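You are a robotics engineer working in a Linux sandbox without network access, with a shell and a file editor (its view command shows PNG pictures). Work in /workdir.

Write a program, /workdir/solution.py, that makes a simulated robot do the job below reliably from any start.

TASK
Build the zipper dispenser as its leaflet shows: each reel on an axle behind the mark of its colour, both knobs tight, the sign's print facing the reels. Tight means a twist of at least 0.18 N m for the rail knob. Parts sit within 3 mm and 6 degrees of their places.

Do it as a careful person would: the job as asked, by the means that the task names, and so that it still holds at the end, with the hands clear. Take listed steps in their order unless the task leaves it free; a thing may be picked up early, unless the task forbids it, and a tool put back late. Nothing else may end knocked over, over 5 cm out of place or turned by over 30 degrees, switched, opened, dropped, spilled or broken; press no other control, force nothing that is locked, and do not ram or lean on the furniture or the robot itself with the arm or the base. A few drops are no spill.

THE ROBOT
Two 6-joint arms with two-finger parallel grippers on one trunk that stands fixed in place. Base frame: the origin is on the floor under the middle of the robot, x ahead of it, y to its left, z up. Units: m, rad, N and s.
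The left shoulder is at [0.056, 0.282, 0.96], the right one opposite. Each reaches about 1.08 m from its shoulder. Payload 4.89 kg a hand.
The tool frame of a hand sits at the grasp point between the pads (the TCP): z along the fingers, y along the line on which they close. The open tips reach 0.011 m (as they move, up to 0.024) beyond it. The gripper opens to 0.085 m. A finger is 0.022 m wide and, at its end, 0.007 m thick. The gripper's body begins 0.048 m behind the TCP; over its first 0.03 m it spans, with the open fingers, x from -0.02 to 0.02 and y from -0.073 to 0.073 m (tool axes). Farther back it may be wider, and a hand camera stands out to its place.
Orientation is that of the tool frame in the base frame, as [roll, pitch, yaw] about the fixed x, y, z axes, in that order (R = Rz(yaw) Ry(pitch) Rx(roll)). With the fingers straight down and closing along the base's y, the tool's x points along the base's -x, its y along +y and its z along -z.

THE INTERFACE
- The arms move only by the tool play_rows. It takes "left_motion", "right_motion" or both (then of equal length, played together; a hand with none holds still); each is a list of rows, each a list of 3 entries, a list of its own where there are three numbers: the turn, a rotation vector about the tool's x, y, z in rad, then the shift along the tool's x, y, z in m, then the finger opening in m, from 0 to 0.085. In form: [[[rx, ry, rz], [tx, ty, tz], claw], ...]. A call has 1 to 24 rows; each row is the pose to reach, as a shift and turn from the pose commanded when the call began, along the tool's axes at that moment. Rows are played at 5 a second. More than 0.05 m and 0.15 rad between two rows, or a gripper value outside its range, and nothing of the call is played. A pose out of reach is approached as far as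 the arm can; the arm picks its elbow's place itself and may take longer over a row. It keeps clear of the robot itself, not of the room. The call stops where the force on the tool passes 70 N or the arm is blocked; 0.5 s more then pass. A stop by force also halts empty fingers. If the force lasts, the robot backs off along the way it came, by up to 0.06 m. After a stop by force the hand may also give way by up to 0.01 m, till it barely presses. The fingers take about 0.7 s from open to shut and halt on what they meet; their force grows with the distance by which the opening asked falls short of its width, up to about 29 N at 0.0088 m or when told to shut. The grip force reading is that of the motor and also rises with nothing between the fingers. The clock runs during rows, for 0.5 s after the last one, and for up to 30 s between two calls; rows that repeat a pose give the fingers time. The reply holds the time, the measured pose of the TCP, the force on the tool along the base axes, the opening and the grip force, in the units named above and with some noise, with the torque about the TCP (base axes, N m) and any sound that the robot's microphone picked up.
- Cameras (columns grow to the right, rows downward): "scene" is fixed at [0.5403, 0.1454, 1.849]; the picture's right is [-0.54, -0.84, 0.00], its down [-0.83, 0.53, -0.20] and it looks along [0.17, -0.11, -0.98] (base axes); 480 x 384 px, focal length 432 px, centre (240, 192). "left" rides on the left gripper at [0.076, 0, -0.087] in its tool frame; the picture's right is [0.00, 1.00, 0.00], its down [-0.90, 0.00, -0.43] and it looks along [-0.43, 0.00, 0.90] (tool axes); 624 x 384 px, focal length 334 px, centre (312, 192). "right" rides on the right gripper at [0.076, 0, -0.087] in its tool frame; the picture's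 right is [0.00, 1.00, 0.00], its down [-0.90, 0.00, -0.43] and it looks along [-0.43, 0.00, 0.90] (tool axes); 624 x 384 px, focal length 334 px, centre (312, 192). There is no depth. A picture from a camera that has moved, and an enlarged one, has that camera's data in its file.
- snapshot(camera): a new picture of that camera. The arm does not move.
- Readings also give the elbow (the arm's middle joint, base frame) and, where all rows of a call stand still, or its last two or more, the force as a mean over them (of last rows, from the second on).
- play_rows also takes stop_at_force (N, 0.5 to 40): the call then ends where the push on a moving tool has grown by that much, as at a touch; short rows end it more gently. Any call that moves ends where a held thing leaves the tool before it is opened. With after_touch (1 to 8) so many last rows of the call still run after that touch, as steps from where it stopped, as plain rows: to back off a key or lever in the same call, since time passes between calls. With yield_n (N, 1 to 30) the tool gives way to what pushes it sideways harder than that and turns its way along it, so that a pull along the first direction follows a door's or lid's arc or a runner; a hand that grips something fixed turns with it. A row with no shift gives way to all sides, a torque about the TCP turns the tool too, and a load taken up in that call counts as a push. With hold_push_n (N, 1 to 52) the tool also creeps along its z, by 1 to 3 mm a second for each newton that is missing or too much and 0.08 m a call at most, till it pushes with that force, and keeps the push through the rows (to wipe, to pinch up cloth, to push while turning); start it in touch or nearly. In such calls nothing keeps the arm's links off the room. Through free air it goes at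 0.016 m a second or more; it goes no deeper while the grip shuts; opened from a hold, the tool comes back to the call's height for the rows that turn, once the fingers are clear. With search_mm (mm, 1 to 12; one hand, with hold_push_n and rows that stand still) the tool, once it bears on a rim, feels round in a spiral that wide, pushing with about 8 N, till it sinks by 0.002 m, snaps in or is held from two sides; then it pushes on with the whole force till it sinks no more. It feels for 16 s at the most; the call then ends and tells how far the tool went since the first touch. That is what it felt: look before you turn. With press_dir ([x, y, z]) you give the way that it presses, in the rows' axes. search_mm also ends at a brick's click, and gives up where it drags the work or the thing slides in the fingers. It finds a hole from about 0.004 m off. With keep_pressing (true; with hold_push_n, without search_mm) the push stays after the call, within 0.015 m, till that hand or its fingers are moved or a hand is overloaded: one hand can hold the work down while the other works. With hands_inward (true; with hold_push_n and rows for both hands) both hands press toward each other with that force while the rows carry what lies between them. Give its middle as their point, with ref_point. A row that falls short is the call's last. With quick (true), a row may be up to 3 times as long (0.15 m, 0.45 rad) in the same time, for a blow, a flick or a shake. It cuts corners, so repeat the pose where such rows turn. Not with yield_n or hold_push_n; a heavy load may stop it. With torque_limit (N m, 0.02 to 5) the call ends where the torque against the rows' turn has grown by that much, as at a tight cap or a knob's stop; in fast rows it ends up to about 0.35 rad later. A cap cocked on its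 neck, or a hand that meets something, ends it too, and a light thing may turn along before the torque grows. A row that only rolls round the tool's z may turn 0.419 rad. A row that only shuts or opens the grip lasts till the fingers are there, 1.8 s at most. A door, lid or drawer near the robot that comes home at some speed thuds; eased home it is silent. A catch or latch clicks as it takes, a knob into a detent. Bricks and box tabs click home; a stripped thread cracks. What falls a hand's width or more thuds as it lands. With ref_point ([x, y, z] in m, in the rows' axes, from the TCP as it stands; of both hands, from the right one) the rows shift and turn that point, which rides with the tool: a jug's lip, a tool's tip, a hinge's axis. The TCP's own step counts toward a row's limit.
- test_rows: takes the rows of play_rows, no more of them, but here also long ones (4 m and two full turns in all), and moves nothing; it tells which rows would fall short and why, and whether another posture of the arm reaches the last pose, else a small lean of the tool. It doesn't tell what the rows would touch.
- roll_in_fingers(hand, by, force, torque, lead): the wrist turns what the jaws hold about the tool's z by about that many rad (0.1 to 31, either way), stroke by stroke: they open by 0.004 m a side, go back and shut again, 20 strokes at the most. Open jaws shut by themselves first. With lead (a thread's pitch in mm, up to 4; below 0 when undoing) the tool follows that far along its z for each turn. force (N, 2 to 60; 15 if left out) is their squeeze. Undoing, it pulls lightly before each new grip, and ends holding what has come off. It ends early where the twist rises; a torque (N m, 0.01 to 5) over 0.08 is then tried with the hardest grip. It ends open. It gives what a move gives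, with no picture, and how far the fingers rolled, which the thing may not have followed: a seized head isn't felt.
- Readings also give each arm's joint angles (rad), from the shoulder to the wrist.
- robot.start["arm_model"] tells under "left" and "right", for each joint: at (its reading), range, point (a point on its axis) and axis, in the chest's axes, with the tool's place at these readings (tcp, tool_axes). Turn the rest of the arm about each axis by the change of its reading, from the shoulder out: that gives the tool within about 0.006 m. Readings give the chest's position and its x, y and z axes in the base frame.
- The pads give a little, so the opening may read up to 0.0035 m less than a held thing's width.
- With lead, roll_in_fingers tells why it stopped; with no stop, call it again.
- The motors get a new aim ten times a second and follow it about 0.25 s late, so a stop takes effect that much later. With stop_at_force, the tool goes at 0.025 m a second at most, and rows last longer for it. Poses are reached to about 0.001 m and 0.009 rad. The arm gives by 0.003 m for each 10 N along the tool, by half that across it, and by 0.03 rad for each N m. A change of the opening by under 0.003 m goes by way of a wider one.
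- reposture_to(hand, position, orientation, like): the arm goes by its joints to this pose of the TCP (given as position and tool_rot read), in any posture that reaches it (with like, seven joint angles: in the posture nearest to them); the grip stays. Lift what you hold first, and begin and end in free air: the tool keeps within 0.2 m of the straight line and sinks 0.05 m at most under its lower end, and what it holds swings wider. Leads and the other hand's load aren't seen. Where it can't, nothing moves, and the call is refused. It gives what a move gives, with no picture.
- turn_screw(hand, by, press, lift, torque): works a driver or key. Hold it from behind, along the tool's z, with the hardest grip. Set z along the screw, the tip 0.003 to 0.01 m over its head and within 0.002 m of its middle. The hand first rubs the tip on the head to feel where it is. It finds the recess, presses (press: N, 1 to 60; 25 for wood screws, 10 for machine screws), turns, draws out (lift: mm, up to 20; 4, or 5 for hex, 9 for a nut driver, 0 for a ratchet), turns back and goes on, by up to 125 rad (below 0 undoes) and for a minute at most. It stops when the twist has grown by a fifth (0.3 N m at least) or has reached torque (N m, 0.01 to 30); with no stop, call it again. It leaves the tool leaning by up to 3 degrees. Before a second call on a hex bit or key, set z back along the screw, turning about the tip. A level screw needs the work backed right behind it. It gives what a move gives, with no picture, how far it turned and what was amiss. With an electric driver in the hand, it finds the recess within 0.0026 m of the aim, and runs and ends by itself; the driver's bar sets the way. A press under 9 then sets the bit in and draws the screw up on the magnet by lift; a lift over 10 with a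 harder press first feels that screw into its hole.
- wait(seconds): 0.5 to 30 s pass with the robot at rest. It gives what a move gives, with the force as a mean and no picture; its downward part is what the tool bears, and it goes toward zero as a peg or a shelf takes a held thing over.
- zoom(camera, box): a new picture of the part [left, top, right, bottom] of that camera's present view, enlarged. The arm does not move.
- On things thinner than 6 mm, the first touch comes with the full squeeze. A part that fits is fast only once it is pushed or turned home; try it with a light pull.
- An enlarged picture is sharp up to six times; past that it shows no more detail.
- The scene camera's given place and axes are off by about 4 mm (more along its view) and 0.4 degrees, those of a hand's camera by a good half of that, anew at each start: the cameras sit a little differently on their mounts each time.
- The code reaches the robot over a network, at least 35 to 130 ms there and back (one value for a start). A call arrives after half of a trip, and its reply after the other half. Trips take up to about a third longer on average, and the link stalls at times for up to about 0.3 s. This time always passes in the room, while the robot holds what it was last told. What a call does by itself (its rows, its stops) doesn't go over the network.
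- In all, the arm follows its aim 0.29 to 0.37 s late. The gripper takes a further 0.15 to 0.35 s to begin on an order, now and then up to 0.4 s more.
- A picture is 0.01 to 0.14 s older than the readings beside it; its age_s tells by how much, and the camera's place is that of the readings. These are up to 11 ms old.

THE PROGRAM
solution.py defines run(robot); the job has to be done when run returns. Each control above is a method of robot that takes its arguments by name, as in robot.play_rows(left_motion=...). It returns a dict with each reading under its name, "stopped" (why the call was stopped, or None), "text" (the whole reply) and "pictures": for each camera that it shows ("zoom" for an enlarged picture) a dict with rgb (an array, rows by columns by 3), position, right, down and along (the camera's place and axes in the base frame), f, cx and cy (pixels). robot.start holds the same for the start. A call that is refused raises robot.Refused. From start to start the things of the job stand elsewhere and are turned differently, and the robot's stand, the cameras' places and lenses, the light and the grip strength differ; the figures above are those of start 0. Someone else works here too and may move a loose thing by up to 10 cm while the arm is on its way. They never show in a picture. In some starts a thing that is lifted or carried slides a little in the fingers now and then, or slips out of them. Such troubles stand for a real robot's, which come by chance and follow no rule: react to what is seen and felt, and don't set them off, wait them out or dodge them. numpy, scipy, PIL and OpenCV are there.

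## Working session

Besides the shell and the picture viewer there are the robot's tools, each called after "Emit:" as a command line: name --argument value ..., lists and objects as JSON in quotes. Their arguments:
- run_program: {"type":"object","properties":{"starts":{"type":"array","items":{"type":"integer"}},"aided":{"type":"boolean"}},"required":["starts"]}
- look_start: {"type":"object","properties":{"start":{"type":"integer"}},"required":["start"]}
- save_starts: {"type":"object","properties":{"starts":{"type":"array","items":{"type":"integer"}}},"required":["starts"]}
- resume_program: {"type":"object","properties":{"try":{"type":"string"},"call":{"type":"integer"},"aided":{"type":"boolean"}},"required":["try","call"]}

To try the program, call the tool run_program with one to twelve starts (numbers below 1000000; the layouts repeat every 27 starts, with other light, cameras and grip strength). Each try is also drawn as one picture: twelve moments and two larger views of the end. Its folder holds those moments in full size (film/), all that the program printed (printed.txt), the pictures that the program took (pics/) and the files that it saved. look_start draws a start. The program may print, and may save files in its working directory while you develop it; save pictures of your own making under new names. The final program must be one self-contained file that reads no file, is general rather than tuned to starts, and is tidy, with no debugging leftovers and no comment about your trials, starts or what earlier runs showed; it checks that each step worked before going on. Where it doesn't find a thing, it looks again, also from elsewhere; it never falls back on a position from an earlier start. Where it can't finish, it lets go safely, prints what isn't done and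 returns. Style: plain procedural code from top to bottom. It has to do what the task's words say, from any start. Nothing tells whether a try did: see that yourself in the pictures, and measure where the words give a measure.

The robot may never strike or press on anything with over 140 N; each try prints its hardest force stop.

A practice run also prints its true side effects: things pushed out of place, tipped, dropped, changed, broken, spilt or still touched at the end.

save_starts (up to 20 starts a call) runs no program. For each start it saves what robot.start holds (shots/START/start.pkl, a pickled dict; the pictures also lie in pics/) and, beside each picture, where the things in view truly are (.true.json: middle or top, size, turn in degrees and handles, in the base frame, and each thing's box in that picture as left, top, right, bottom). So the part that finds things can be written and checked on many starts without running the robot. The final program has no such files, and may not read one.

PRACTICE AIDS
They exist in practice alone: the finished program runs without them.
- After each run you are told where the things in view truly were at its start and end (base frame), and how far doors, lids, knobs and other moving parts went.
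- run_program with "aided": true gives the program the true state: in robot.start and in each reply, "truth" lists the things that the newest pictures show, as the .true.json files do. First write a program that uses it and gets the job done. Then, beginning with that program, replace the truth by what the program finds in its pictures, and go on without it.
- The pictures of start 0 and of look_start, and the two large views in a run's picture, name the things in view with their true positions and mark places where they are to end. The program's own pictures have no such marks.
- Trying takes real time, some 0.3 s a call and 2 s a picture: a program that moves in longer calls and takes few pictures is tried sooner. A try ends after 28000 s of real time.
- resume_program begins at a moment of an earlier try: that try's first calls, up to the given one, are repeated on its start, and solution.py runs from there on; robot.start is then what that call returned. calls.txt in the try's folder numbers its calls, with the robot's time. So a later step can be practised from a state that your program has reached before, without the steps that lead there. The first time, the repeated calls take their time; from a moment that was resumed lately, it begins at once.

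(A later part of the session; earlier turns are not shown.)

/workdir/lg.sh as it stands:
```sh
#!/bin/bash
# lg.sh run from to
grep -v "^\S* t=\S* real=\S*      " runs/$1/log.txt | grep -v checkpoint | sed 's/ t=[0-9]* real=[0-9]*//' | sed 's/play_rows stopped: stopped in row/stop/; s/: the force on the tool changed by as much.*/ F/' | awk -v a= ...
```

```bash
cd /workdir && cat src/p3_motion.py src/p4_survey.py
```

```text
# --------------------------------------------------------------- obstacles

GAPS = np.array([0, 2, 4, 7, 10, 15]) * MM
ARM_RADIUS, ARMS_APART = 0.07, 0.04
HAND_BALLS = np.array([(0, 0, -0.15, 0.05), (0, 0, -0.105, 0.06), (0.07, 0, -0.1, 0.035)]
                      + [(0, s * y, z, 0.04) for s in (1, -1) for y, z in ((0.035, -0.06), (0.02, -0.01))])
DOWN = turn(np.pi * EY)
PARKED = {"left": shift((0.4, 0.3, 1.12)) @ DOWN, "right": shift((0.4, -0.42, 1.12)) @ DOWN}


def tops(solids):
    """A height map of solids alone."""
    heights = np.full(MAP_CELLS[:2], -np.inf, np.float32)
    points = cell_points(heights)[..., :2]
    for at, half, is_round in solids:
        i, j = cells_of(skin([(at, half, False)], 1.0))
        window = np.s_[i.min():i.max() + 1, j.min():j.max() + 1]
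        top = top_of([(at, half, is_round)], points[window].reshape(-1, 2))
        heights[window] = np.maximum(heights[window], top.reshape(heights[window].shape))
    return heights


def adopt(part):
    """Lets a part's model stand for what the map shows there; whatever stands on the base stays in the map."""
    top, clutter = tops(solids_of(part)), STATE["map"]["clutter"]
    near, seen = cv2.dilate(top, disc(8 * MM)), clutter.copy()
    clutter[near > 0] = np.nan
    if part["kind"] == "base":
        clutter[top > 0] = np.where(seen > near + 12 * MM, seen, STATE["map"]["tray"])[top > 0]
    STATE["map"]["fringe"] |= cv2.dilate(top, disc(20 * MM)) > 0
    STATE["parts"].append(part)


def forget(part):
    STATE["parts"] = [rest for rest in STATE["parts"] if rest is not part]


def all_solids(without=()):
    return [solid for part in STATE["parts"] if not any(part is w for w in without)
            for solid in solids_of(part)]


def obstacles(without=()):
    """Height maps of all things but these parts, grown by each gap and by the arm's radius."""
    seen = STATE["map"]["clutter"]
    specks = seen - cv2.morphologyEx(np.nan_to_num(seen), cv2.MORPH_OPEN, disc(4 * MM)) > 0.012
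    heights = filled(np.where(specks & STATE["map"]["fringe"], np.nan, seen))[0] + STATE["map"]["unseen"]
    heights = np.maximum(heights, tops(all_solids(without))).astype(np.float32)
    return [cv2.dilate(heights, disc(gap)) + 0.75 * gap for gap in (*GAPS, ARM_RADIUS)]


@functools.lru_cache(None)
def hand_points(opening_mm):
    solids = hand_solids(opening_mm * MM)
    points = np.vstack([skin(solids[:12], 0.008), skin(solids[12:], 0.013)])
    return points[gap_to(solids, points) > -2 * MM].astype(np.float32)


def balls(hand, poses):
    """Spheres that cover an arm: middles for each tool pose, and radii."""
    links = arm_shape(hand, arm_joints(hand, poses)[0])[1]
    radii = np.r_[np.full(links.shape[-2], ARM_RADIUS), HAND_BALLS[:, 3]]
    return np.concatenate([links, place(poses, HAND_BALLS[:, :3])], -2), radii


def arms_apart(hand, poses, beside):
    """The distance between the arms, for each pose of one hand and all these poses of the other."""
    (ours, radii), (theirs, _) = balls(hand, poses), balls(other(hand), np.array(beside))
    apart = np.linalg.norm(ours[..., None, None, :] - theirs, axis=-1) - radii[:, None, None] - radii
    return apart.min((-1, -2, -3))


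def clearance(hand, poses, opening, field, beside, load=np.zeros((0, 3)), apart=ARMS_APART):
    """The gap that hand and load keep at each tool pose, while the other hand is at the poses beside.

    It is -1 where hand or load lack room, -2 where the arm's links do, and -3 out of reach or at the other arm.
    """
    flat = poses.reshape(-1, 4, 4)
    q, reached = arm_joints(hand, flat)
    gaps = np.where(reached, GAPS[-1], -3.0)
    points = np.vstack([hand_points(round(opening / MM)), load]).astype(np.float32)
    for chunk in np.array_split(np.nonzero(reached)[0], reached.sum() // 300 + 1):
        cloud = place(flat[chunk].astype(np.float32), points)
        owner, cloud = np.repeat(chunk, len(points)), cloud.reshape(-1, 3)
        for level in range(len(GAPS))[::-1]:
            close = cloud[:, 2] < field[level][cells_of(cloud)]
            owner, cloud = owner[close], cloud[close]
            gaps[owner] = GAPS[level - 1] if level else -1
        links = arm_shape(hand, q[chunk])[1]
        gaps[chunk[np.any(links[..., 2] < field[-1][cells_of(links)], 1)]] = -2
        gaps[chunk[arms_apart(hand, flat[chunk], beside) < apart]] = -3
    return gaps.reshape(poses.shape[:-2])


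# ------------------------------------------------------------------ motion

MOTOR_STEP = np.repeat([0.7 * MM, 0.0053], 3)
JOINT_LEVERS = np.array([0.8, 0.8, 0.5, 0.3, 0.26, 0.1])


class Trouble(Exception):
    """A step went wrong.  Before the next try the part that it names is looked at, or else the whole bench."""

    def __init__(self, text, part=None):
        super().__init__(text)
        self.part = part


def other(hand):
    return HANDS[1 - HANDS.index(hand)]


def call(name, **arguments):
    reply = getattr(STATE["robot"], name)(**arguments)
    STATE["readings"].update(reply)
    for hand, part in STATE["held"].items():
        part["pose"] = tool(hand) @ part["grip"]
    return reply


def reading(hand, name):
    return np.array(STATE["readings"][f"{hand}_{name}"], float)


def tool(hand):
    return pose(Rotation.from_euler("xyz", reading(hand, "tool_rot")).as_matrix(), reading(hand, "position"))


def motion(hand, poses):
    """The rows that take a hand through poses, as an argument of a call."""
    steps = inv(STATE["aim"][hand]) @ poses
    return {f"{hand}_motion": [[spin.tolist(), step.tolist(), float(STATE["claw"][hand])]
                               for spin, step in zip(turn_vector(steps), steps[:, :3, 3])]}


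def is_in_reach(hand, poses):
    """Whether the robot itself finds that it can follow a path, as far as that stays within half a turn."""
    poses = np.array(poses)[np.maximum.accumulate(angle(np.array(poses), STATE["aim"][hand])) < 2.9]
    some = poses[np.linspace(len(poses) - 1, 0, min(len(poses), 24)).astype(int)[::-1]]
    return "fall short" not in call("test_rows", **motion(hand, some))["text"]


def play(hand, poses, **options):
    """Moves a hand through poses; tells why it stopped short, if it did."""
    for first in range(0, len(poses), 22):
        batch = np.array(poses[first:first + 22])
        reply = call("play_rows", **motion(hand, batch), **options)
        stopped = reply["stopped"] or ("out of reach" if "out of reach" in reply["text"] else None)
        STATE["aim"][hand] = batch[distance(batch, tool(hand)).argmin() if stopped else -1]
        # Rows count from the commanded pose, which lies within a motor step of the measured one.
        for either in HANDS if stopped else [hand]:
            aim, now = STATE["aim"][either], tool(either)
            off = np.r_[(aim - now)[:3, 3], turn_vector(aim @ inv(now))]
            STATE["aim"][either] = nudged(now, 0.85 * np.clip(off, -MOTOR_STEP, MOTOR_STEP), now[:3, 3])
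        if stopped:
            return stopped
    return None


def set_claw(hand, opening):
    STATE["claw"][hand] = min(opening, WIDEST)
    play(hand, [STATE["aim"][hand]] * 3)
    return float(reading(hand, "grip_width"))


def eased(length, spin, stride):
    """Shares of a way, from 0 to 1, that start and end gently."""
    count = int(np.ceil(max(length / stride, spin / (3 * stride), 1)))
    t = np.cumsum([0, 0.35, 0.7] + [1] * (count - 2) + [0.7, 0.35] if count > 1 else [0, 1.0])
    return t[:, None] / t[-1]


def glide(A, B, stride, long_way=False):
    """Poses along the line from A to B; the closing line's slope changes evenly."""
    a, b = (Rotation.from_matrix((T @ DOWN)[:3, :3]).as_euler("ZXY") for T in (A, B))
    change = (b - a + np.pi) % (2 * np.pi) - np.pi
    change[0] -= long_way * np.sign(change[0]) * 2 * np.pi
    spin = np.hypot(np.hypot(change[0], change[2]), change[1]) + 0.5 * min(abs(change[0]), abs(change[2]))
    t = eased(distance(A, B), spin, stride)
    poses = np.tile(np.eye(4), (len(t), 1, 1))
    poses[:, :3, :3] = Rotation.from_euler("ZXY", a + t * change).as_matrix()
    poses[:, :3, 3] = A[:3, 3] + t * (B - A)[:3, 3]
    return poses @ DOWN


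def swing(hand, A, B, stride):
    """Poses from A to B as all joints turn evenly."""
    a, b = arm_joints(hand, np.array([A, B]))[0]
    poses = arm_shape(hand, np.linspace(a, b, 21))[0]
    t = eased(20 * distance(poses[1:], poses[:-1]).max(), 20 * angle(poses[1:], poses[:-1]).max(), stride)
    return arm_shape(hand, a + t * (b - a))[0]


def ways_up(T):
    """Directions that lead from a pose into the open: straight up, back along the fingers, aslant."""
    return np.array([EZ, -T[:3, 2]] + [EZ + lean * spot(turn(heading * EZ), -EX) for lean in (0.3, 1.0)
                                       for heading in np.radians((0, 45, -45, 90, -90, 135, -135, 180))])


def gauge(hand, field):
    """A function that gives a hand's clearance at poses, with its present load and the other hand where it is."""
    part, beside = STATE["held"].get(hand), [tool(other(hand))]
    load = skin(moved(part["grip"], MODELS[part["kind"]]["solids"]), 0.008) if part else np.zeros((0, 3))
    width = part["width"] if part else max(STATE["claw"][hand], float(reading(hand, "grip_width")))
    return functools.partial(clearance, hand, opening=width, field=field, beside=beside, load=load,
                             apart=min(ARMS_APART, arms_apart(hand, tool(hand), beside)) - 0.005)


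def wander(hand, start, goal, gap_at, margin):
    """Poses between which even swings lead from start to goal; None if none are found.

    Trees of postures grow from both ends till they meet.  A held part is not tipped far, least of all a reel's bore.
    """
    ends, chance, part = np.array([start, goal]), STATE["chance"], STATE["held"].get(hand)
    level, leeway = (part["grip"][:3, 2], 0.15) if part and part["kind"] == "reel" else (EY, 0.3 if part else 1)
    steepest = np.abs(ends[:, 2, :3] @ level).max() + leeway

    def advance(a, b):
        q = np.linspace(a, b, int(np.linalg.norm((b - a) * JOINT_LEVERS) / 0.01) + 2)
        poses = arm_shape(hand, q)[0]
        blocked = (gap_at(poses) < margin) | (np.abs(poses[:, 2, :3] @ level) > steepest)
        return q[max(blocked.argmax() - 2, 0)] if blocked.any() else b

    def grow(tree, toward):
        path = min(tree, key=lambda path: np.linalg.norm((path[-1] - toward) * JOINT_LEVERS))
        tree.append(path + [advance(path[-1], toward)])
        return tree[-1]

    trees = [[[q]] for q in arm_joints(hand, ends)[0]]
    for n in range(300):
        own, rest = trees[n % 2], trees[1 - n % 2]
        step = chance.normal(size=6) * chance.choice((0.02, 0.05, 0.12)) / JOINT_LEVERS
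        ours = grow(own, np.clip(own[chance.integers(len(own))][-1] + step, *JOINT_RANGE.T))
        theirs = grow(rest, ours[-1])
        if np.allclose(ours[-1], theirs[-1]):
            path, kept = (ours + theirs[-2::-1])[::(-1) ** n], [0]
            while kept[-1] < len(path) - 1:
                kept.append(next((m for m in range(len(path) - 1, kept[-1], -1)
                                  if np.allclose(advance(path[kept[-1]], path[m]), path[m])), kept[-1] + 1))
            return list(arm_shape(hand, np.array(path)[kept])[0])
    return None


def route(hand, goal, gap_at, margin, roundabout=False):
    """The poses of a path up, across and down that keeps a margin; None if there is none.

    Near its ends the path may be as tight as these are.
    """
    def is_free(poses, least):
        return (np.abs(np.diff(arm_joints(hand, poses)[0], axis=0)).max() < 0.3
                and all(gap_at(some).min() >= least for some in (poses[1::6], poses[1:])))

    def legs_from(T):
        least = min(gap_at(T), 4 * MM if margin > 4 * MM else 0)
        for height in (0, 0.015, 0.03, 0.05, 0.08, 0.12, 0.17):
            ends = np.array([shift(height * way) @ T for way in ways_up(T)])
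            free = (end for end in ends[gap_at(ends) >= margin] if is_free(glide(T, end, 0.012), least))
            yield from ((height, end) for end in itertools.islice(free, 1))

    def across(A, B):
        if roundabout:
            stops = wander(hand, A, B, gap_at, margin) or []
            return [swing(hand, a, b, stride) for a, b in zip(stops, stops[1:])]
        return next(([way(A, B, stride)] for way in ways if is_free(way(A, B, 0.012), margin)), [])

    start, stride, ways = tool(hand), 0.035, [glide, functools.partial(glide, long_way=True)]
    if hand not in STATE["held"]:
        stride, ways = 0.045, ways + [functools.partial(swing, hand)]
    pairs = itertools.product(legs_from(start), legs_from(goal)) if gap_at(goal) >= -1 else ()
    for (h1, A), (h2, B) in sorted(pairs, key=lambda pair: pair[0][0] + pair[1][0])[:1 if roundabout else None]:
        legs = across(A, B)
        if legs:
            legs = [glide(start, A, stride)] * (h1 > 0) + legs + [glide(B, goal, stride)] * (h2 > 0)
            poses = [T for leg in legs for T in [*leg[1:], leg[-1]]]
            return poses if is_in_reach(hand, poses) else None
    return None


def travel(hand, goal, field=None):
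    """Takes a hand to a pose through free air, warily if that pose is tight; False if no path is found."""
    field = field or obstacles([STATE["held"].get(hand)])
    poses = route(hand, goal, gauge(hand, field), 10 * MM)
    if poses is None and other(hand) not in STATE["held"] and goal is not PARKED[hand]:
        park(other(hand))
    gap_at = gauge(hand, field)
    for margin, roundabout in itertools.product((10 * MM, 4 * MM), (False, True)):
        poses = poses or route(hand, goal, gap_at, margin, roundabout)
    if poses is None:
        return False
    stopped = play(hand, poses) if gap_at(goal) >= 0 else play(hand, poses, stop_at_force=8)
    if stopped:
        raise Trouble(f"the {hand} arm stopped on its way: {stopped}")
    return True


def is_parked(hand):
    return distance(tool(hand), PARKED[hand]) < 0.01 and angle(tool(hand), PARKED[hand]) < 0.1


def park(hand):
    if not is_parked(hand) and not travel(hand, PARKED[hand]):
        raise Trouble(f"the {hand} arm can't get out of the way")


def go_straight(hand, goal, stride=0.02, **options):
    return play(hand, [*glide(STATE["aim"][hand], goal, stride)[1:], goal], **options)


def settle(hand, goal):
    """Brings a hand that is near a pose exactly there."""
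    stopped = go_straight(hand, goal, 0.004, stop_at_force=8)
    if stopped:
        raise Trouble(f"the {hand} arm stopped: {stopped}")


# ----------------------------------------------------------------- looking

def picture(hand, point=None, width=None):
    """A view by a hand's camera, enlarged to show that width (m) round a point."""
    if point is None:
        shot = call("snapshot", camera=hand)["pictures"][hand]
    else:
        lens = {"pose": tool(hand) @ CAMERA @ STATE["mount"][hand], "K": STATE["lens"][hand]["K"]}
        whole = np.array(STATE["lens"][hand]["rgb"].shape[1::-1], float)
        wanted = width * lens["K"][0, 0] / spot(inv(lens["pose"]), point)[2]
        size = whole * np.clip(wanted / whole[0], 1 / 6, 0.95)
        corner = np.clip(project(lens, point) - size / 2, 0, whole - size)
        shot = call("zoom", camera=hand, box=np.r_[corner, corner + size].tolist())["pictures"]["zoom"]
    opening = float(reading(hand, "grip_width"))
    blockers = moved(tool(hand), finger_solids(opening))
    blockers += moved(tool(other(hand)), hand_solids(float(reading(other(hand), "grip_width"))))
    return make_view(shot, hand, blockers, opening)


def poses_that_show(eyes, point, dip=0.2):
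    """For each camera place, 24 tool poses that show a point above the fingers."""
    rolls = np.array([turn(a * EZ) @ turn(-dip * EX) @ inv(CAMERA) for a in np.arange(24) * np.pi / 12])
    return np.array([frame(point - eye, EX, eye) @ rolls for eye in eyes])


def strain(q):
    """A cost for postures near the arm's limits, in which its readings are less exact."""
    return np.interp(q[..., 2], (0.2, 0.5, 0.75), (2, 0.5, 0)) + np.maximum(np.abs(q[..., 4] - np.pi / 2) - 0.7, 0)


def go_to_best(hand, poses, costs, beside=None, roll=None):
    """Moves a hand to the cheapest of these poses that is free; False if none is."""
    field = obstacles([STATE["held"].get(hand)])
    beside = beside or [PARKED[other(hand)]]
    q = arm_joints(hand, poses)[0]
    now = arm_joints(hand, tool(hand))[0]
    now[5] = now[5] if roll is None else roll
    costs = (costs + 0.2 * np.abs(q - now).sum(-1) + strain(q)).ravel()
    poses = poses.reshape(-1, 4, 4)
    free = np.nonzero(clearance(hand, poses, STATE["claw"][hand], field, beside) >= GAPS[-1])[0]
    return any(travel(hand, poses[n], field) for n in free[np.argsort(costs[free])][:4])


def look(hand, points, width, without=(), earlier=(), slant=0.6, busy=None):
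    """A view of points from where they show well, apart from earlier views; None if there is none.

    without holds the parts on which the points lie; a flat one isn't looked at edge-on.
    busy holds the poses of the other hand, if that is to stay where it is.
    """
    if not busy and other(hand) not in STATE["held"]:
        park(other(hand))
    middle = points.mean(0)
    tilt, around = (a.ravel() for a in np.meshgrid((0.25, 0.5, 0.75, 1.0, 1.2), np.arange(16) * np.pi / 8))
    ways = np.c_[np.sin(tilt) * np.cos(around), np.sin(tilt) * np.sin(around), np.cos(tilt)]
    eyes = middle + max(0.24, 1.15 * np.ptp(points, axis=0).max()) * ways
    sight = points[:, None] + np.geomspace(0.03, 0.9, 40)[:, None] * (eyes[:, None] - points)[:, :, None]
    hidden = np.any(sight[..., 2] < obstacles([*without, *STATE["held"].values()])[0][cells_of(sight)], -1)
    if busy:
        blockers = moved(busy[0], hand_solids(float(reading(other(hand), "grip_width"))))
        hidden |= np.array([np.isfinite(first_hit(blockers, points, eye)) for eye in eyes])
    costs = 4 * hidden.mean(1) + 1.5 * np.abs(tilt - slant)
    for part in (part for part in without if "face" in model_of(part)):
        costs += 5 * np.maximum(0.5 - np.abs(ways @ part["pose"][:3, :3] @ model_of(part)["face"]), 0)
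    for view in earlier:
        costs += 3 * (ways @ unit(view["pose"][:3, 3] - middle)) ** 2
    if go_to_best(hand, poses_that_show(eyes, middle), costs[:, None], busy):
        return picture(hand, middle, width)
    return None


def nearer_hand(point):
    return min(HANDS, key=lambda hand: np.linalg.norm(spot(MIRROR[hand], SHOULDER) - point))


# --------------------------------------------------------------- surveying

COUNTS = {"sign": 1, "reel": 4, "rail": 1, "upright": 5, "axle": 4, "knob": 2}
# How well a fit has to be borne out; the racks' edges are much like an upright's.
CREDIBLE = collections.defaultdict(lambda: 0.49, upright=0.56)
# How far from its seat a part may seem (mm); the height of a black knob shows poorly.
SEATED = {"upright": 2.8, "rail": 2.8, "knob": 4.5, "reel": 2.8, "sign": 2.2}


def blank_map(base):
    """Until the bench is mapped, the arms keep high above it and the left one keeps in."""
    STATE["corner"] = base + MAP_CORNER
    heights = np.full(MAP_CELLS[:2], base[2] + 0.145, np.float32)
    x, y, _ = np.moveaxis(cell_points(heights), -1, 0)
    unseen = np.clip(2 * (x - base[0] - 0.2), 0, 0.11) + 2.0 * (y > 0.14 - SHOULDER[1])
    STATE["map"], STATE["parts"] = {"clutter": heights, "unseen": unseen, "fringe": False}, []


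def views_from_above():
    """Wide views of the bench from high up, for when the base hasn't been seen."""
    views = [make_view(call("snapshot", camera="scene")["pictures"]["scene"], "scene")]
    for hand in HANDS:
        for y in STATE["chance"].uniform(-0.1, 0.1) + np.array([-0.3, -0.05]):
            eye, middle = spot(MIRROR[hand], (0.55, y, 1.25)), spot(MIRROR[hand], (0.8, y, 0.75))
            if go_to_best(hand, poses_that_show([eye], middle), 0):
                views.append(picture(hand))
        park(hand)
    return views


def find_base():
    """Locates the base, calibrates the cameras on it from close by, and reads its colour marks."""
    score, T = search_base(views_from_above() if "map" in STATE else list(STATE["lens"].values()))
    middle = T[:3, 3] if score > 0.3 else np.array([0.8, 0, 0.86])
    blank_map(middle)
    if score <= 0.3:
        raise Trouble("the base is not to be seen")
    STATE["base"], views = {"kind": "base", "pose": T, "model": dict(MODELS["base"])}, []
    for hand in HANDS:
        STATE["mount"][hand] = np.eye(4)
        for eye, roll in (((-0.2, -0.05, 0.28), 0), ((-0.05, -0.2, 0.28), -1.5), ((-0.02, -0.05, 0.33), -2.8),
                          ((-0.12, -0.12, 0.3), 1.5), ((0, -0.1, 0.32), 2.8), ((-0.2, 0.08, 0.28), 0.5)):
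            eyes = middle + np.outer((1, 1.15), spot(MIRROR[hand], eye))
            if go_to_best(hand, poses_that_show(eyes, middle), np.array([[0], [0.2]]), roll=roll):
                views.append(picture(hand, middle, 0.42))
        park(hand)
    if len(views) < 6 or calibrate(views, np.array([8, 8, 6, 5, 4, 3, 2, 1.5, 1, 1]) * MM) < 0.5:
        raise Trouble("the base doesn't show clearly")
    field = np.array([(x, y, 0) for x in (-2, 0, 2) for y in (-8, -4, 0, 4, 8)]) * MM
    STATE["hues"] = {mark: hue(colour_at(views, place(on_base(mark), field))) for mark in MARKS}
    STATE["base views"] = views


def sweep(hand, rows):
    """Pictures from a grid over the bench, its rows running out as far as the arm reaches."""
    base, field, views = STATE["base"]["pose"][:3, 3], obstacles(), []
    for n, y in enumerate(rows):
        def poses_at(x):
            return poses_that_show([base + (x, y, 0.35)], base + (0.85 * x, y, 0))

        reached = [x for x in np.arange(-0.225, 0.251, 0.025) if np.any(
            clearance(hand, poses_at(x), 0, field, [PARKED[other(hand)]]) >= GAPS[-1])]
        if reached:
            count = int(np.ceil((reached[-1] - reached[0]) / 0.101)) + 1
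            for x in np.linspace(reached[0], reached[-1], count)[::(-1) ** n]:
                # Neighbouring pictures overlap best where the camera keeps one heading.
                if go_to_best(hand, poses_at(x), -4 * poses_at(x)[..., :3, 0] @ (EX + EY)):
                    views.append(picture(hand))
    park(hand)
    return views


def riders():
    """The placed parts that aren't fast on the base."""
    return {step: part for step, part in STATE["placed"].items() if part["kind"] in ("reel", "sign")}


def follow(anchor, views, others, guess, least=0):
    """Moves a part that was pushed along the bench by least or more to where the views show it; False if they don't."""
    seen = refit(dict(anchor, pose=guess), views, others, (0.003, 0.003, 1e-4, 1e-4, 1e-4, 0.015))
    away, turned = offness(seen, anchor["pose"])
    if seen["support"] > 0.45 and away + 0.1 * turned >= least:
        anchor["pose"] = seen["pose"]
        for part in riders().values():
            part["pose"] = STATE["base"]["pose"] @ part["seat"]
    return seen["support"] > 0.45


def against(anchor, views, others):
    """Views with their cameras' poses set by a part, once that has been followed."""
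    follow(anchor, views, others, anchor["pose"], 2.5 * MM)
    return [on_anchor(view, anchor, others) for view in views]


def follow_base(views):
    """Finds the base again in views from above."""
    base = STATE["base"]
    for moved_far in (False, True):
        guess = search_base(views)[1] if moved_far else base["pose"]
        guess = shift((base["pose"] - guess)[2, 3] * EZ) @ guess
        on_top = [solid for part in riders().values() for solid in solids_of(dict(part, pose=guess @ part["seat"]))]
        near = nearest_views(views, guess[:3, 3], 8)
        if near and follow(base, near, on_top, guess):
            return
    raise Trouble("the base is not to be seen")


def close_views(part, count, earlier=()):
    """Views of a part from several sides."""
    hand, points = nearer_hand(middle_of(part)), skin(solids_of(part), 0.012)
    points = points[points[:, 2] >= middle_of(part)[2]]
    points = points[::len(points) // 60 + 1]
    width, views = 0.05 + 1.7 * np.ptp(points, axis=0).max(), list(earlier)
    for _ in range(count):
        view = look(hand, points, width, [part], views) or look(other(hand), points, width, [part], views)
        views += [view] if view else []
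    return views


def levelled(part, views, others):
    """The best fit of a knob or rail that rests on a face, since their lean and roll show poorly."""
    along = part["pose"][:3, 1] if part["kind"] == "rail" else EY
    level = frame(np.cross(np.cross(along, EZ), along), np.cross(along, EZ), middle_of(part))
    slack = (0.003,) * 3 + ((0.02, 0.005, 0.02) if part["kind"] == "rail" else (1e-4,) * 3)
    rests = [level @ turn(np.radians(roll) * EY) @ shift(-0.01 * EZ)
             for roll in range(0, 360, 90 if part["kind"] == "rail" else 180)]
    fits = [refit(dict(part, pose=T), views, others, slack, level) for T in rests]
    return max(fits, key=lambda p: p["support"] + 0.03 * p["pose"][2, 2])


def end_for_end(knob):
    return dict(knob, pose=knob["pose"] @ shift(0.02 * EZ) @ turn(np.pi * EX))


def leaning_fits(part, views, others, slack):
    """Fits of a sign that begin at several leans about its foot."""
    leans = np.linspace(-0.12, 0.12, 13) if part["kind"] == "sign" else ()
    return [fit(dict(part, pose=part["pose"] @ turn(lean * EY)), views, 2.5 * MM, others, slack, part["pose"])
            for lean in leans]


def best_fit(part, views, others):
    """A loose part's pose in close views."""
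    starts = [part, end_for_end(part)] if part["kind"] == "knob" else [part]
    fits = [refit(start, views, others, (0.004,) * 3 + (0.1,) * 3, good=0.7) for start in starts]
    best = max(fits + leaning_fits(part, views, others, (0.002,) * 3 + (0.02,) * 3), key=lambda p: p["support"])
    best = improve(best, views, others, 0.7, 40)
    if part["kind"] in ("knob", "rail"):
        level = max((levelled(start, views, others) for start in (part, best)), key=lambda p: p["support"])
        return level if level["support"] > best["support"] - 0.1 else best
    return best


def inspect(part):
    """Fits a part to close views; False if it isn't there."""
    views = []
    for count, enough in ((2, 0.64), (1, CREDIBLE[part["kind"]])):
        views = close_views(part, count, views)
        best = best_fit(part, views, all_solids([part])) if views else {"support": 0}
        if best["support"] >= enough:
            part.update(best, views=views)
            return True
    STATE["refuted"].append((part["kind"], middle_of(part)))
    return False


def against_base(views):
    return against(STATE["base"], views, all_solids([STATE["base"]]))


def is_seated(part, views):
    """Whether a part sits at its seat on the base, as these views show or else closer ones."""
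    for closer in (False, True):
        views = against_base(close_views(part, 3)) if closer else views
        part["pose"], others = STATE["base"]["pose"] @ part["seat"], all_solids([part])
        if views:
            fits = [refit(part, views, others, (0.003,) * 3 + (0.02,) * 3, part["pose"])]
            seen = max(fits + leaning_fits(part, views, others, (0.001,) * 3 + (0.01,) * 3), key=lambda p: p["support"])
            away = np.linalg.norm(middle_of(seen) - middle_of(part))
            if seen["support"] > 0.42 and away < SEATED[part["kind"]] * MM and offness(seen, part["pose"])[1] < 0.08:
                return True
    return False


def check_placed(views):
    """Strikes off the parts that no longer sit in their places."""
    for step, part in riders().items():
        if not is_seated(part, nearest_views(views, middle_of(part), 8)):
            del STATE["placed"][step]
            forget(part)


def find_loose_parts():
    """Looks in the map for the parts that aren't placed, lying in the usual ways or else oddly."""
    STATE["doubtful"] = []
    for odd, (kind, count) in itertools.product((False, True), COUNTS.items()):
        used = [part["kind"] for part in STATE["placed"].values()]
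        count -= len(loose_parts(kind)) + used.count("reel" if kind == "axle" else kind)
        found = search_parts(kind, count + 2, STATE["parts"], odd) if count > 0 else []
        for rank, part in enumerate(found):
            refuted = any(k == kind and np.linalg.norm(at - middle_of(part)) < 0.01 for k, at in STATE["refuted"])
            if rank < count and part["support"] > CREDIBLE[kind] and not refuted:
                adopt(part)
            else:
                STATE["doubtful"].append(part)
    STATE["doubtful"].sort(key=lambda part: -part["support"] - 0.3 * part["likeness"])


def survey():
    """Maps the bench and finds the parts."""
    first = "doubtful" not in STATE
    blank_map(STATE["base"]["pose"][:3, 3])
    for hand in HANDS:
        set_claw(hand, 0)
    rows = np.arange(-0.54, 0.46, 0.09) + STATE["chance"].uniform(-0.02, 0.02)
    views = sweep("right", rows[:7]) + sweep("left", rows[6:])
    if first:
        calibrate(views + STATE["base views"], np.array([1.5, 1, 1, 1]) * MM)
    else:
        follow_base(views)
    STATE["map"] = make_map(views)
    for part in [STATE["base"], *riders().values()]:
        adopt(part)
    check_placed(views)
    find_loose_parts()


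def loose_parts(kind):
    placed = STATE["placed"].values()
    return [part for part in STATE["parts"] if part["kind"] == kind and not any(part is p for p in placed)]


def lies_on_base(part):
    return np.all(np.abs(spot(inv(STATE["base"]["pose"]), middle_of(part))[:2]) < (0.09, 0.155))


def confirmed_doubts(kind, wanted=bool):
    """Looks closely at the likeliest doubtful finds of a kind, and gives those that are real."""
    for part in [part for part in STATE["doubtful"] if part["kind"] == kind and wanted(part)][:3]:
        STATE["doubtful"] = [rest for rest in STATE["doubtful"] if rest is not part]
        if gap_to(all_solids(), middle_of(part)) > 0 and inspect(part):
            adopt(part)
            yield part
```

```bash
cd /workdir && ls runs/022_start9 | grep ck_; grep -h "TROUBLE\|stopped:.*left the\|SOUND" runs/022_start{4,7,10}/log.txt runs/020_start{1,7,10}/log.txt | cut -c1-170 | grep -v "no way" | head -50
```

```text
ck_1077_reel.pkl
ck_1153_reel.pkl
ck_1198_clear_hands.pkl
ck_1225_reel.pkl
ck_1325_reel.pkl
ck_1414_sign.pkl
ck_144_clear_hands.pkl
ck_1455_clear_hands.pkl
ck_1496_clear_hands.pkl
ck_342_upright.pkl
ck_381_upright.pkl
ck_395_clear_hands.pkl
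ck_404_upright.pkl
ck_416_clear_hands.pkl
ck_426_upright.pkl
ck_438_clear_hands.pkl
ck_638_upright.pkl
ck_651_clear_hands.pkl
ck_661_upright.pkl
ck_694_upright.pkl
ck_732_upright.pkl
ck_768_upright.pkl
ck_806_rail.pkl
ck_863_knob.pkl
ck_905_knob.pkl
ck_919_clear_hands.pkl
ck_929_knob.pkl
ck_968_reel.pkl
ck_988_clear_hands.pkl
ck_997_reel.pkl
o0361_check_grip_upright.jpg
o0364_check_grip_upright.jpg
o0676_check_grip_upright.jpg
o0679_check_grip_upright.jpg
o0713_check_grip_upright.jpg
o0716_check_grip_upright.jpg
o0750_check_grip_upright.jpg
o0754_check_grip_upright.jpg
o0786_check_grip_upright.jpg
o0790_check_grip_upright.jpg
o0824_check_grip_rail.jpg
o0835_check_grip_rail.jpg
o0842_check_grip_rail.jpg
o0880_check_grip_knob.jpg
o0883_check_grip_knob.jpg
o0944_check_grip_knob.jpg
o0947_check_grip_knob.jpg
o1019_check_grip_axle.jpg
o1022_check_grip_axle.jpg
o1060_check_grip_reel.jpg
o1063_check_grip_reel.jpg
o1101_check_grip_axle.jpg
o1104_check_grip_axle.jpg
o1135_check_grip_reel.jpg
o1139_check_grip_reel.jpg
o1183_check_grip_axle.jpg
o1255_check_grip_axle.jpg
o1259_check_grip_axle.jpg
o1266_check_grip_axle.jpg
o1307_check_grip_reel.jpg
o1311_check_grip_reel.jpg
o1354_check_grip_axle.jpg
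o1358_check_grip_axle.jpg
o1396_check_grip_reel.jpg
o1400_check_grip_reel.jpg
o1432_check_grip_sign.jpg
o1435_check_grip_sign.jpg
[513 t=515 real=1024]     play_rows stopped: stopped in row 9 (right hand): the held thing left the tool; the commanded pose is now the measured one
[514 t=516 real=1025]     play_rows stopped: stopped in row 2 (right hand): the held thing left the tool; the commanded pose is now the measured one
[516 t=521 real=1028] TROUBLE the upright didn't come up
[598 t=682 real=1188]     play_rows stopped: stopped in row 9 (right hand): the held thing left the tool; the commanded pose is now the measured one
[601 t=688 real=1192] TROUBLE the upright didn't come up
[863 t=965 real=1533]     play_rows stopped: stopped in row 10 (right hand): the held thing left the tool; the commanded pose is now the measured one
[863 t=965 real=1533] TROUBLE the right arm stopped on its way: stopped in row 10 (right hand): the held thing left the tool; the commanded pose is now the measured one
[863 t=965 real=1533] TROUBLE the upright isn't in the fingers
[2023 t=2838 real=4034] TROUBLE the reel isn't where it was
[2355 t=3158 real=4451] TROUBLE the left arm can't get out of the way
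[2360 t=3158 real=4454] TROUBLE the left arm can't get out of the way
[747 t=958 real=1580] TROUBLE the right arm stopped: stopped in row 2 (right hand): the force on the tool changed by as much as was asked; the commanded pose now lies on 
[1232 t=1894 real=2918]     play_rows stopped: stopped in row 7 (left hand): the held thing left the tool; the commanded pose is now the measured one
[1232 t=1894 real=2918] TROUBLE the left arm stopped on its way: stopped in row 7 (left hand): the held thing left the tool; the commanded pose is now the measured one
[1232 t=1894 real=2918] TROUBLE the reel isn't in the fingers
[1481 t=2130 real=3294] TROUBLE the axle isn't felt in the reel
[1502 t=2163 real=3328] TROUBLE the axle isn't felt in the reel
[1523 t=2194 real=3358] TROUBLE the axle isn't felt in the reel
[1775 t=2457 real=3753] TROUBLE something is in the axle's way
[1786 t=2476 real=3790] TROUBLE the left arm can't get out of the way
[388 t=352 real=898]     play_rows stopped: stopped in row 18 (right hand): the held thing left the tool; the commanded pose is now the measured one
[388 t=352 real=898] TROUBLE the right arm stopped on its way: stopped in row 18 (right hand): the held thing left the tool; the commanded pose is now the measured one
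[388 t=352 real=898] TROUBLE the upright isn't in the fingers
[660 t=650 real=1302] TROUBLE the fingers missed the upright
[676 t=669 real=1324] TROUBLE the right arm can't get out of the way
[681 t=669 real=1326] TROUBLE the right arm can't get out of the way
[686 t=669 real=1329] TROUBLE the right arm can't get out of the way
[251 t=454 real=789]     play_rows stopped: stopped in row 11 (right hand): the held thing left the tool; the commanded pose is now the measured one
[251 t=454 real=789] TROUBLE the upright isn't in the fingers
[251 t=454 real=789] TROUBLE the upright isn't in the fingers
[438 t=766 real=1351] TROUBLE something is in the upright's way
[624 t=1064 real=1807] TROUBLE something is in the upright's way
[297 t=569 real=961] TROUBLE the fingers met something at the upright
[405 t=847 real=1296] TROUBLE no such part is to be seen where it can be gripped
[559 t=1096 real=1685] TROUBLE no such part is to be seen where it can be gripped
[720 t=1381 real=2070] TROUBLE no such part is to be seen where it can be gripped
```

```bash
cd /workdir && sed -n 1,200p src/p1_shapes.py
```

```text
"""Builds the zipper dispenser: uprights, rail, knobs, reels on axles, sign.

The hand cameras are calibrated on the dispenser's base and survey the bench
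into a height map.  Parts are found in that map and located by fitting their
edges to close pictures.  Grasps and paths are planned against the map.
Poses are 4 x 4 matrices in the robot's base frame; units are m, rad and N.
"""
import collections
import functools
import itertools

import cv2
import numpy as np
from scipy import ndimage
from scipy.spatial.transform import Rotation

MM = 0.001
HANDS = ("left", "right")
EX, EY, EZ = np.eye(3)
STATE = {}


# ---------------------------------------------------------------- geometry

def pose(rot=np.eye(3), at=(0, 0, 0)):
    out = np.eye(4)
    out[:3, :3], out[:3, 3] = rot, at
    return out


def shift(by):
    return pose(at=by)


def turn(vector):
    return pose(Rotation.from_rotvec(vector).as_matrix())


def turn_vector(T):
    return Rotation.from_matrix(T[..., :3, :3]).as_rotvec()


def inv(T):
    return np.linalg.inv(T)


def unit(v):
    v = np.asarray(v, float)
    return v / (np.linalg.norm(v, axis=-1, keepdims=True) + 1e-12)


def place(T, points):
    """Points (n x 3) as seen outside the frame or stack of frames T."""
    return np.asarray(points) @ np.swapaxes(T[..., :3, :3], -1, -2) + T[..., None, :3, 3]


def spot(T, point):
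    return T[..., :3, :3] @ np.asarray(point, float) + T[..., :3, 3]


def frame(z, x, at=(0, 0, 0)):
    """The frame with this z axis whose x axis lies nearest to x."""
    z = unit(z)
    y = unit(np.cross(z, np.asarray(x, float) + [1e-6, 2e-6, 3e-6]))
    return pose(np.c_[np.cross(y, z), y, z], at)


def nudged(T, step, about):
    """T shifted by step[:3] and turned by step[3:] about a point."""
    return shift(about + step[:3]) @ turn(step[3:]) @ shift(-about) @ T


def distance(A, B):
    return np.linalg.norm(A[..., :3, 3] - B[..., :3, 3], axis=-1)


def angle(A, B):
    trace = (A[..., :3, :3] * B[..., :3, :3]).sum((-1, -2))
    return np.arccos(np.clip((trace - 1) / 2, -1, 1))


# ------------------------------------------------------------------ solids
# A solid is (pose, half sizes, is it a cylinder round its z).

def box(x, y, z):
    """A box from three ranges in mm."""
    span = np.sort(np.array([x, y, z], float), axis=1) * MM
    return shift(span.mean(1)), (span[:, 1] - span[:, 0]) / 2, False


def cylinder(radius, z, x=0, y=0):
    middle = np.array([x, y, (z[0] + z[1]) / 2]) * MM
    return shift(middle), np.array([radius, radius, abs(z[1] - z[0]) / 2]) * MM, True


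def link(a, b, half_width, radius):
    """A gripper link between two joints given as (y, z) in mm."""
    a, b = np.array([0, *a]) * MM, np.array([0, *b]) * MM
    half = [half_width * MM, radius * MM, np.linalg.norm(b - a) / 2 + 0.8 * radius * MM]
    return frame(b - a, EX, (a + b) / 2), np.array(half), False


def moved(T, solids):
    return [(T @ at, half, is_round) for at, half, is_round in solids]


def first_hit(solids, starts, ends, grow=0.0):
    """How far along each line (0 to 1) it first meets a solid; inf if never."""
    if not len(solids) or not len(starts):
        return np.full(len(starts), np.inf)
    at, half, is_round = map(np.array, zip(*solids))
    ends = np.broadcast_to(ends, starts.shape)
    start, end = starts.mean(0), ends.mean(0)
    spread = np.sqrt(max(((starts - start) ** 2).sum(1).max(), ((ends - end) ** 2).sum(1).max()))
    aside = np.linalg.norm(np.cross(at[:, :3, 3] - start, unit(end - start)), axis=1)
    near = aside < np.linalg.norm(half + grow, axis=1) + spread
    axes, half = at[near, :3, :3].transpose(2, 0, 1), (half[near].T + grow)[..., None]
    p = axes @ starts.T - (axes * at[near, :3, 3]).sum(-1, keepdims=True)
    d = axes @ (ends - starts).T + 1e-12
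    middle, span = -p / d, half / np.abs(d)
    a, b = d[0] ** 2 + d[1] ** 2, p[0] * d[0] + p[1] * d[1]
    root = b * b - a * (p[0] ** 2 + p[1] ** 2 - half[0] ** 2)
    wall = is_round[near]
    middle[:2, wall], span[:2, wall] = (-b / a)[wall], (np.sqrt(np.maximum(root, 0)) / a)[wall]
    enter, leave = np.maximum((middle - span).max(0), 0), np.minimum((middle + span).min(0), 1)
    return np.where(enter < leave, enter, np.inf).min(0, initial=np.inf)


def gap_to(solids, points):
    """The distance of points from the nearest solid, below 0 inside."""
    gap = np.full(points.shape[:-1], np.inf)
    for at, half, is_round in solids:
        p = np.abs((points - at[:3, 3]) @ at[:3, :3])
        if is_round:
            p = np.stack([np.hypot(p[..., 0], p[..., 1]) - half[0], p[..., 2] - half[2]], -1)
        else:
            p = p - half
        gap = np.minimum(gap, np.linalg.norm(np.maximum(p, 0), axis=-1) + np.minimum(p.max(-1), 0))
    return gap


def skin(solids, spacing):
    """Points spread over the surfaces of solids."""
    found = []
    for at, half, is_round in solids:
        axes = [np.linspace(-1, 1, int(np.ceil(2 * h / spacing)) + 1) for h in half]
        p = np.stack(np.meshgrid(*axes), -1).reshape(-1, 3)
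        p = p[np.abs(p).max(1) > 0.999]
        if is_round:
            p[:, :2] = unit(p[:, :2]) * np.abs(p[:, :2]).max(1, keepdims=True)
        found.append(place(at, p * half))
    return np.vstack(found)


# ------------------------------------------------------------------- parts
# An edge sample is a row: point, direction, the two face normals, rounding.

def edge(a, b, normal1, normal2, rounding=0.0, spacing=3.0):
    """Samples along a straight edge (mm), mirrored in x and y."""
    a, b = np.array(a, float), np.array(b, float)
    count = max(1, round(np.linalg.norm(b - a) / spacing))
    rows = []
    for t in (np.arange(count) + 0.5) / count:
        point = a + t * (b - a) - rounding * (normal1 + normal2)
        for sx, sy in itertools.product((1, -1), repeat=2):
            flip = np.array([sx, sy, 1])
            rows.append(np.r_[point * flip * MM, unit(b - a) * flip,
                              normal1 * flip, normal2 * flip, rounding * MM])
    return np.array(rows)


def offset(edges, by):
    return edges + np.r_[np.array(by) * MM, np.zeros(10)]


def outline(half_x, half_y, spacing):
    """A rectangle drawn on a face that looks up."""
    return np.vstack([edge((half_x, 0, 0), (half_x, half_y - 1, 0), EZ, EZ, 0, spacing),
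                      edge((0, half_y, 0), (half_x - 1, half_y, 0), EZ, EZ, 0, spacing)])


def circle(radius, z, facing, count, rounding=None):
    """A circle drawn on an end face or, with a rounding, that face's rim."""
    rows = []
    for a in np.arange(count) * 2 * np.pi / count:
        out, face = np.array([np.cos(a), np.sin(a), 0]), facing * EZ
        side, r = (face, 0) if rounding is None else (out, rounding)
        point = radius * out + z * EZ - r * (side + face)
        rows.append(np.r_[point * MM, np.cross(EZ, out), side, face, r * MM])
    return np.array(rows)


def flanks(radius, z, count):
    """The two lines that bound a cylinder, wherever it is seen from."""
    return np.array([np.r_[0, 0, h * MM, side * EZ, np.zeros(6), radius * MM]
                     for h in np.linspace(*z, count) for side in (1, -1)])


def block(x, y, z, rounding, spacing):
    """The twelve edges of a box that is centred in x and y."""
```

```bash
cd /workdir && sed -n 200,368p src/p1_shapes.py; ./lg.sh 022_start4 1985 2030 200 | grep -v "wander"
```

```text
    """The twelve edges of a box that is centred in x and y."""
    rows = [edge((x, y, z[0] + 1), (x, y, z[1] - 1), EX, EY, rounding, spacing)]
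    for h, face in zip(z, (-EZ, EZ)):
        rows.append(edge((0, y, h), (x - 1, y, h), EY, face, rounding, spacing))
        rows.append(edge((x, 0, h), (x, y - 1, h), EX, face, rounding, spacing))
    return np.vstack(rows)


# Places on the base (mm): x toward the sign, y to the left, z = 0 on its top.
MORTISES = [(11, y, 0) for y in (112, 56, 0, -56, -112)]
MARKS = [(-42, y, 0) for y in (84, 28, -28, -84)]
STUDS = [(-65, 128, 0), (-65, -128, 0)]
RAIL_MIDDLE, SIGN_SLOT = (-65, 0, 0), (67, 0, 0)
BASE_HEIGHT, STUD_HEIGHT, RAIL_HEIGHT, AXLE_HEIGHT, SLOT_DEPTH = 22, 24, 14, 50, 14
AXLE_LENGTH, KNOB_TORQUE = 49 * MM, 0.28

HALF_TURNS = [np.eye(4), turn(np.pi * EZ)]
END_FOR_END = [np.eye(4), turn(np.pi * EX)]
MODELS = {
    "base": {
        "solids": [box((-81, 81), (-145, 145), (-BASE_HEIGHT, 0))]
        + [cylinder(3, (0, STUD_HEIGHT), x, y) for x, y, _ in STUDS],
        "edges": np.vstack([outline(80.9, 144.9, 9), offset(outline(2.9, 80.5, 9), SIGN_SLOT)]
                           + [offset(outline(18.4, 7.4, 3.5), at) for at in MORTISES]
                           + [offset(outline(8.1, 15.1, 3.5), at) for at in MARKS]
                           + [offset(outline(5.65, 12.65, 5), at) for at in MARKS]),
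        "same": [np.eye(4)], "round": False},
    "upright": {
        "solids": [box((-25, 25), (-12, 12), (0, 44)), box((-18, 18), (-7, 7), (-16, 2)),
                   box((6.5, 25), (-12, 12), (42, 66)), box((-25, -6.5), (-12, 12), (42, 66)),
                   box((-8, 8), (-1.5, 1.5), (42, 66))],
        "edges": np.vstack([edge(*line, 0.8) for line in (
            ((25, 12, 1), (25, 12, 65), EX, EY), ((7.5, 12, 66), (24, 12, 66), EY, EZ),
            ((25, 0, 66), (25, 11, 66), EX, EZ), ((0, 12, 0), (24, 12, 0), EY, -EZ),
            ((25, 0, 0), (25, 11, 0), EX, -EZ), ((6.5, 12, 45), (6.5, 12, 65), -EX, EY),
            ((0, 12, 44), (5.5, 12, 44), EY, EZ), ((6.5, 2.5, 66), (6.5, 11, 66), -EX, EZ),
            ((0, 1.5, 66), (5.5, 1.5, 66), EY, EZ), ((18, 7, -15), (18, 7, -1), EX, EY),
            ((0, 7, -16), (17, 7, -16), EY, -EZ), ((18, 0, -16), (18, 6, -16), EX, -EZ))]),
        "same": HALF_TURNS, "round": False},
    "rail": {
        "solids": [box((-8, 8), (-118, 118), (6, 14)), box((-8, 8), (116, 140), (0, 14)),
                   box((-8, 8), (-140, -116), (0, 14))],
        "edges": np.vstack([edge((8, 0, 14), (8, 115, 14), EX, EZ, 0.5, 4),
                            edge((8, 0, 6), (8, 115, 6), EX, -EZ, 0.5, 6)]
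                           + [offset(part, (0, y, 0)) for y in (128, -128) for part in (
                               block(8, 12, (0, 14), 0.5, 3.5),
                               circle(4, 14, 1, 16), circle(4, 0, -1, 16))]),
        "same": HALF_TURNS, "round": False},
    "knob": {
        "solids": [cylinder(9.5, (0, 20)), cylinder(12.2, (0, 17))],
        "edges": np.vstack([circle(12.7, 20, 1, 48, 3.5), circle(12, 0, -1, 48, 0.1),
                            circle(3.3, 0, -1, 24), flanks(12.7, (4, 16), 8)]),
        "same": [np.eye(4)], "round": True},
    "axle": {
        "solids": [cylinder(5.6, (-24, 24))],
        "edges": np.vstack([circle(6, 24.5, 1, 20, 2), circle(6, -24.5, -1, 20, 2),
                            flanks(6, (-21, 21), 20)]),
        "same": END_FOR_END, "round": True},
    "reel": {
        "solids": [cylinder(40.4, (-13, 13)), cylinder(42, (11.5, 13)), cylinder(42, (-13, -11.5))],
        "edges": np.vstack([ring for side in (1, -1) for ring in (
            circle(42, 13 * side, side, 72, 0.3), circle(42, 11.5 * side, -side, 48, 0.1),
            circle(40.9, 2.55 * side, side, 72, 0.05), circle(24, 13 * side, side, 48),
            circle(12, 13 * side, side, 24))]),
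        "same": END_FOR_END, "round": True, "face": EZ},
    "sign": {
        "solids": [box((-2.5, 2.5), (-80, 80), (0, 150))],
        "edges": np.array([row for row in block(2.5, 80, (0, 150), 0.2, 4)
                           if row[2] > 1 * MM or abs(row[1]) > 62 * MM]),
        "same": [np.eye(4)], "round": False, "face": EX},
}


def model_of(part):
    return part.get("model", MODELS[part["kind"]])


def solids_of(part):
    return moved(part["pose"], model_of(part)["solids"])


def middle_of(part):
    return spot(part["pose"], MODELS[part["kind"]]["solids"][0][0][:3, 3])


def on_base(at, up=0):
    """The pose of a place on the base that is given in mm."""
    return STATE["base"]["pose"] @ shift((np.array(at) + up * EZ) * MM)


# ------------------------------------------------------------ hand and arm

CAMERA = pose(np.c_[EY, [-0.9033, 0, -0.4291], [-0.4291, 0, 0.9033]], (0.076, 0, -0.087))
UPPER_ARM, FOREARM, SIDE_STEP, WRIST, HAND = 0.425, 0.392, 0.134, 0.1, 0.242
SHOULDER = np.array([0.06, -0.42, 0.96])
JOINT_RANGE = np.array([[-1.5, 1.5], [-1.5, 1.8], [0.2, 2.7],
                        [-1.0, 4.6], [0.35, 2.5], [-2.97, 2.97]])
MIRROR = {"right": np.eye(4), "left": np.diag([1.0, -1, 1, 1])}
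WIDEST = 0.085


def tip_reach(opening):
    """How far the finger tips reach beyond the TCP."""
    return np.sqrt(0.0571 ** 2 - (0.0376 - (WIDEST - opening) / 2) ** 2) - 0.032


def finger_solids(opening):
    w, t = opening / 2 / MM, tip_reach(opening) / MM
    corner = [np.interp(w, (0, 13, 25, 43), v) for v in ((55, 59, 63, 63), (-62, -68, -74, -85))]
    solids = []
    for s in (1, -1):
        inner, outer = (s * (w + 7.5), t - 44), (s * (w + 26), t - 50)
        middle = (s * (0.6 * (w + 7.5) + 5.2), 0.6 * (t - 44) - 31)
        solids += [box((-11, 11), (s * w, s * (w + 7)), (t - 38, t)),
                   box((-8, 8), (s * (w + 6), s * (w + 13)), (t - 40, t - 6)),
                   link(inner, outer, 14, 6.5), link(outer, (s * corner[0], corner[1]), 14, 6.5),
                   link(inner, middle, 14, 6), link(middle, (s * 13, -77), 19.5, 6)]
    return solids


def hand_solids(opening):
    housing = (CAMERA @ shift((0, 0, -0.013)), np.full(3, 0.014), False)
    return finger_solids(opening) + [
        box((-15, 15), (-26, 26), (-70, -47)), box((-15, 15), (-43, 43), (-102, -64)),
        cylinder(39, (-200, -99)), box((-56, -30), (-17, 17), (-120, -80)),
        box((36, 72), (-8, 8), (-126, -100)), housing]


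def arm_joints(hand, T):
    """Joint angles (elbow up) for tool poses, and whether the arm has them."""
    T = MIRROR[hand] @ T @ MIRROR[hand]
    x, z = T[..., :3, 0], T[..., :3, 2]
    p = T[..., :3, 3] - HAND * z - SHOULDER
    swing = np.arctan2(p[..., 1], p[..., 0]) - np.arcsin(
        np.clip(SIDE_STEP / np.hypot(p[..., 0], p[..., 1]), -1, 1))
    out = np.stack([np.cos(swing), np.sin(swing), 0 * swing], -1)
    across = np.cross(EZ, out)
    axis = unit(np.cross(z, across))
    wrist = p - WRIST * axis
    r, h = (wrist * out).sum(-1), wrist[..., 2]
    elbow = np.arccos(np.clip(
        (r * r + h * h - UPPER_ARM ** 2 - FOREARM ** 2) / (2 * UPPER_ARM * FOREARM), -1, 1))
    lean = np.arctan2(r, h) - np.arctan2(FOREARM * np.sin(elbow), UPPER_ARM + FOREARM * np.cos(elbow))
    q = np.stack([swing, lean, elbow,
                  lean + elbow + np.arctan2(axis[..., 2], (axis * out).sum(-1)),
                  np.arccos(np.clip((z * across).sum(-1), -1, 1)),
                  np.arctan2((np.cross(x, axis) * z).sum(-1), -(axis * x).sum(-1))], -1)
    return q, np.all((q > JOINT_RANGE[:, 0]) & (q < JOINT_RANGE[:, 1]), -1)


def arm_shape(hand, q):
    """Tool poses for joint angles, and points along the arm's middle line."""
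    swing, lean, elbow, bend, tilt, roll = (q[..., i, None] for i in range(6))
    out = np.cos(swing) * EX + np.sin(swing) * EY
    across = np.cross(EZ, out)
    at_elbow = SHOULDER + UPPER_ARM * (np.sin(lean) * out + np.cos(lean) * EZ)
    at_wrist = at_elbow + FOREARM * (np.sin(lean + elbow) * out + np.cos(lean + elbow) * EZ)
    axis = np.cos(bend - lean - elbow) * out + np.sin(bend - lean - elbow) * EZ
    z = np.sin(tilt) * np.cross(across, axis) + np.cos(tilt) * across
    x = -np.cos(roll) * axis - np.sin(roll) * np.cross(z, axis)
    knee = at_wrist + SIDE_STEP * across
    root = knee + WRIST * axis
    T = np.zeros(q.shape[:-1] + (4, 4))
    T[..., :3, :], T[..., 3, 3] = np.stack([x, np.cross(z, x), z, root + HAND * z], -1), 1
    points = [at_elbow + t * (at_wrist - at_elbow) for t in (0, 0.25, 0.5, 0.75, 1)]
    points += [at_elbow + SIDE_STEP * across, (at_wrist + knee) / 2, knee - 0.02 * axis,
               (knee + root) / 2, root - 0.02 * z, root + 0.04 * z]
    return MIRROR[hand] @ T @ MIRROR[hand], np.stack(points, -2) @ MIRROR[hand][:3, :3]

[1990] inspect True axle [ 647.  -332.6  766.5] tilt 89.9 yaw 1.4 sup 0.72 cpu 0.8
[1990] ===== fit_reel ((-42, -28, 0),)
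[1999] inspect True reel [743.8 317.5 790.4] tilt 90.0 yaw -0.0 sup 0.86 cpu 1.0
[1999]   axle_in None
[2007] inspect True axle [ 647.  -332.7  766.4] tilt 90.0 yaw 1.4 sup 0.74 cpu 0.9
[2007]   plan_move cost 1.07 cpu 0
[2007] plan right cost 1.07 w 12  z pick [ -0.2  17.3 -98.5] z place [ 49.2  17.4 -85.3] tcp in part [  0.  -18.8  32.3] to [743.8 317.5 790.4] skew 0
[2011]  refit take_hold axle sup 0.86 moved [-0.1  0.2 -0.4] [-0.2 -0.  -0. ]
[2014]  picked, width 12.1 force [-2.8  0.1  0.5]
[2016]  fingers check_grip axle  n 27 sup 0.62 w 12.1 moved [-0.4  0.3 -0.4] [-0.  -0.2 -0.1] off square 0.4 cpu 0
[2020]  fingers check_grip axle  n 28 sup 0.68 w 12.1 moved [-0.5  0.2 -0.4] [-0.  -0.  -0.1] off square 0.4 cpu 0
[2023]  refit follow reel sup 0.37 moved [ 0.  -0.2 -0. ] [ 0. -0.  0.]
[2023] TROUBLE the reel isn't where it was
[2023] ===== clear_hands ()
[2027]  fingers check_grip axle  n 26 sup 0.72 w 12.1 moved [-0.3  0.1 -0.4] [-0.  -0.  -0.1] off square 0.4 cpu 0
```

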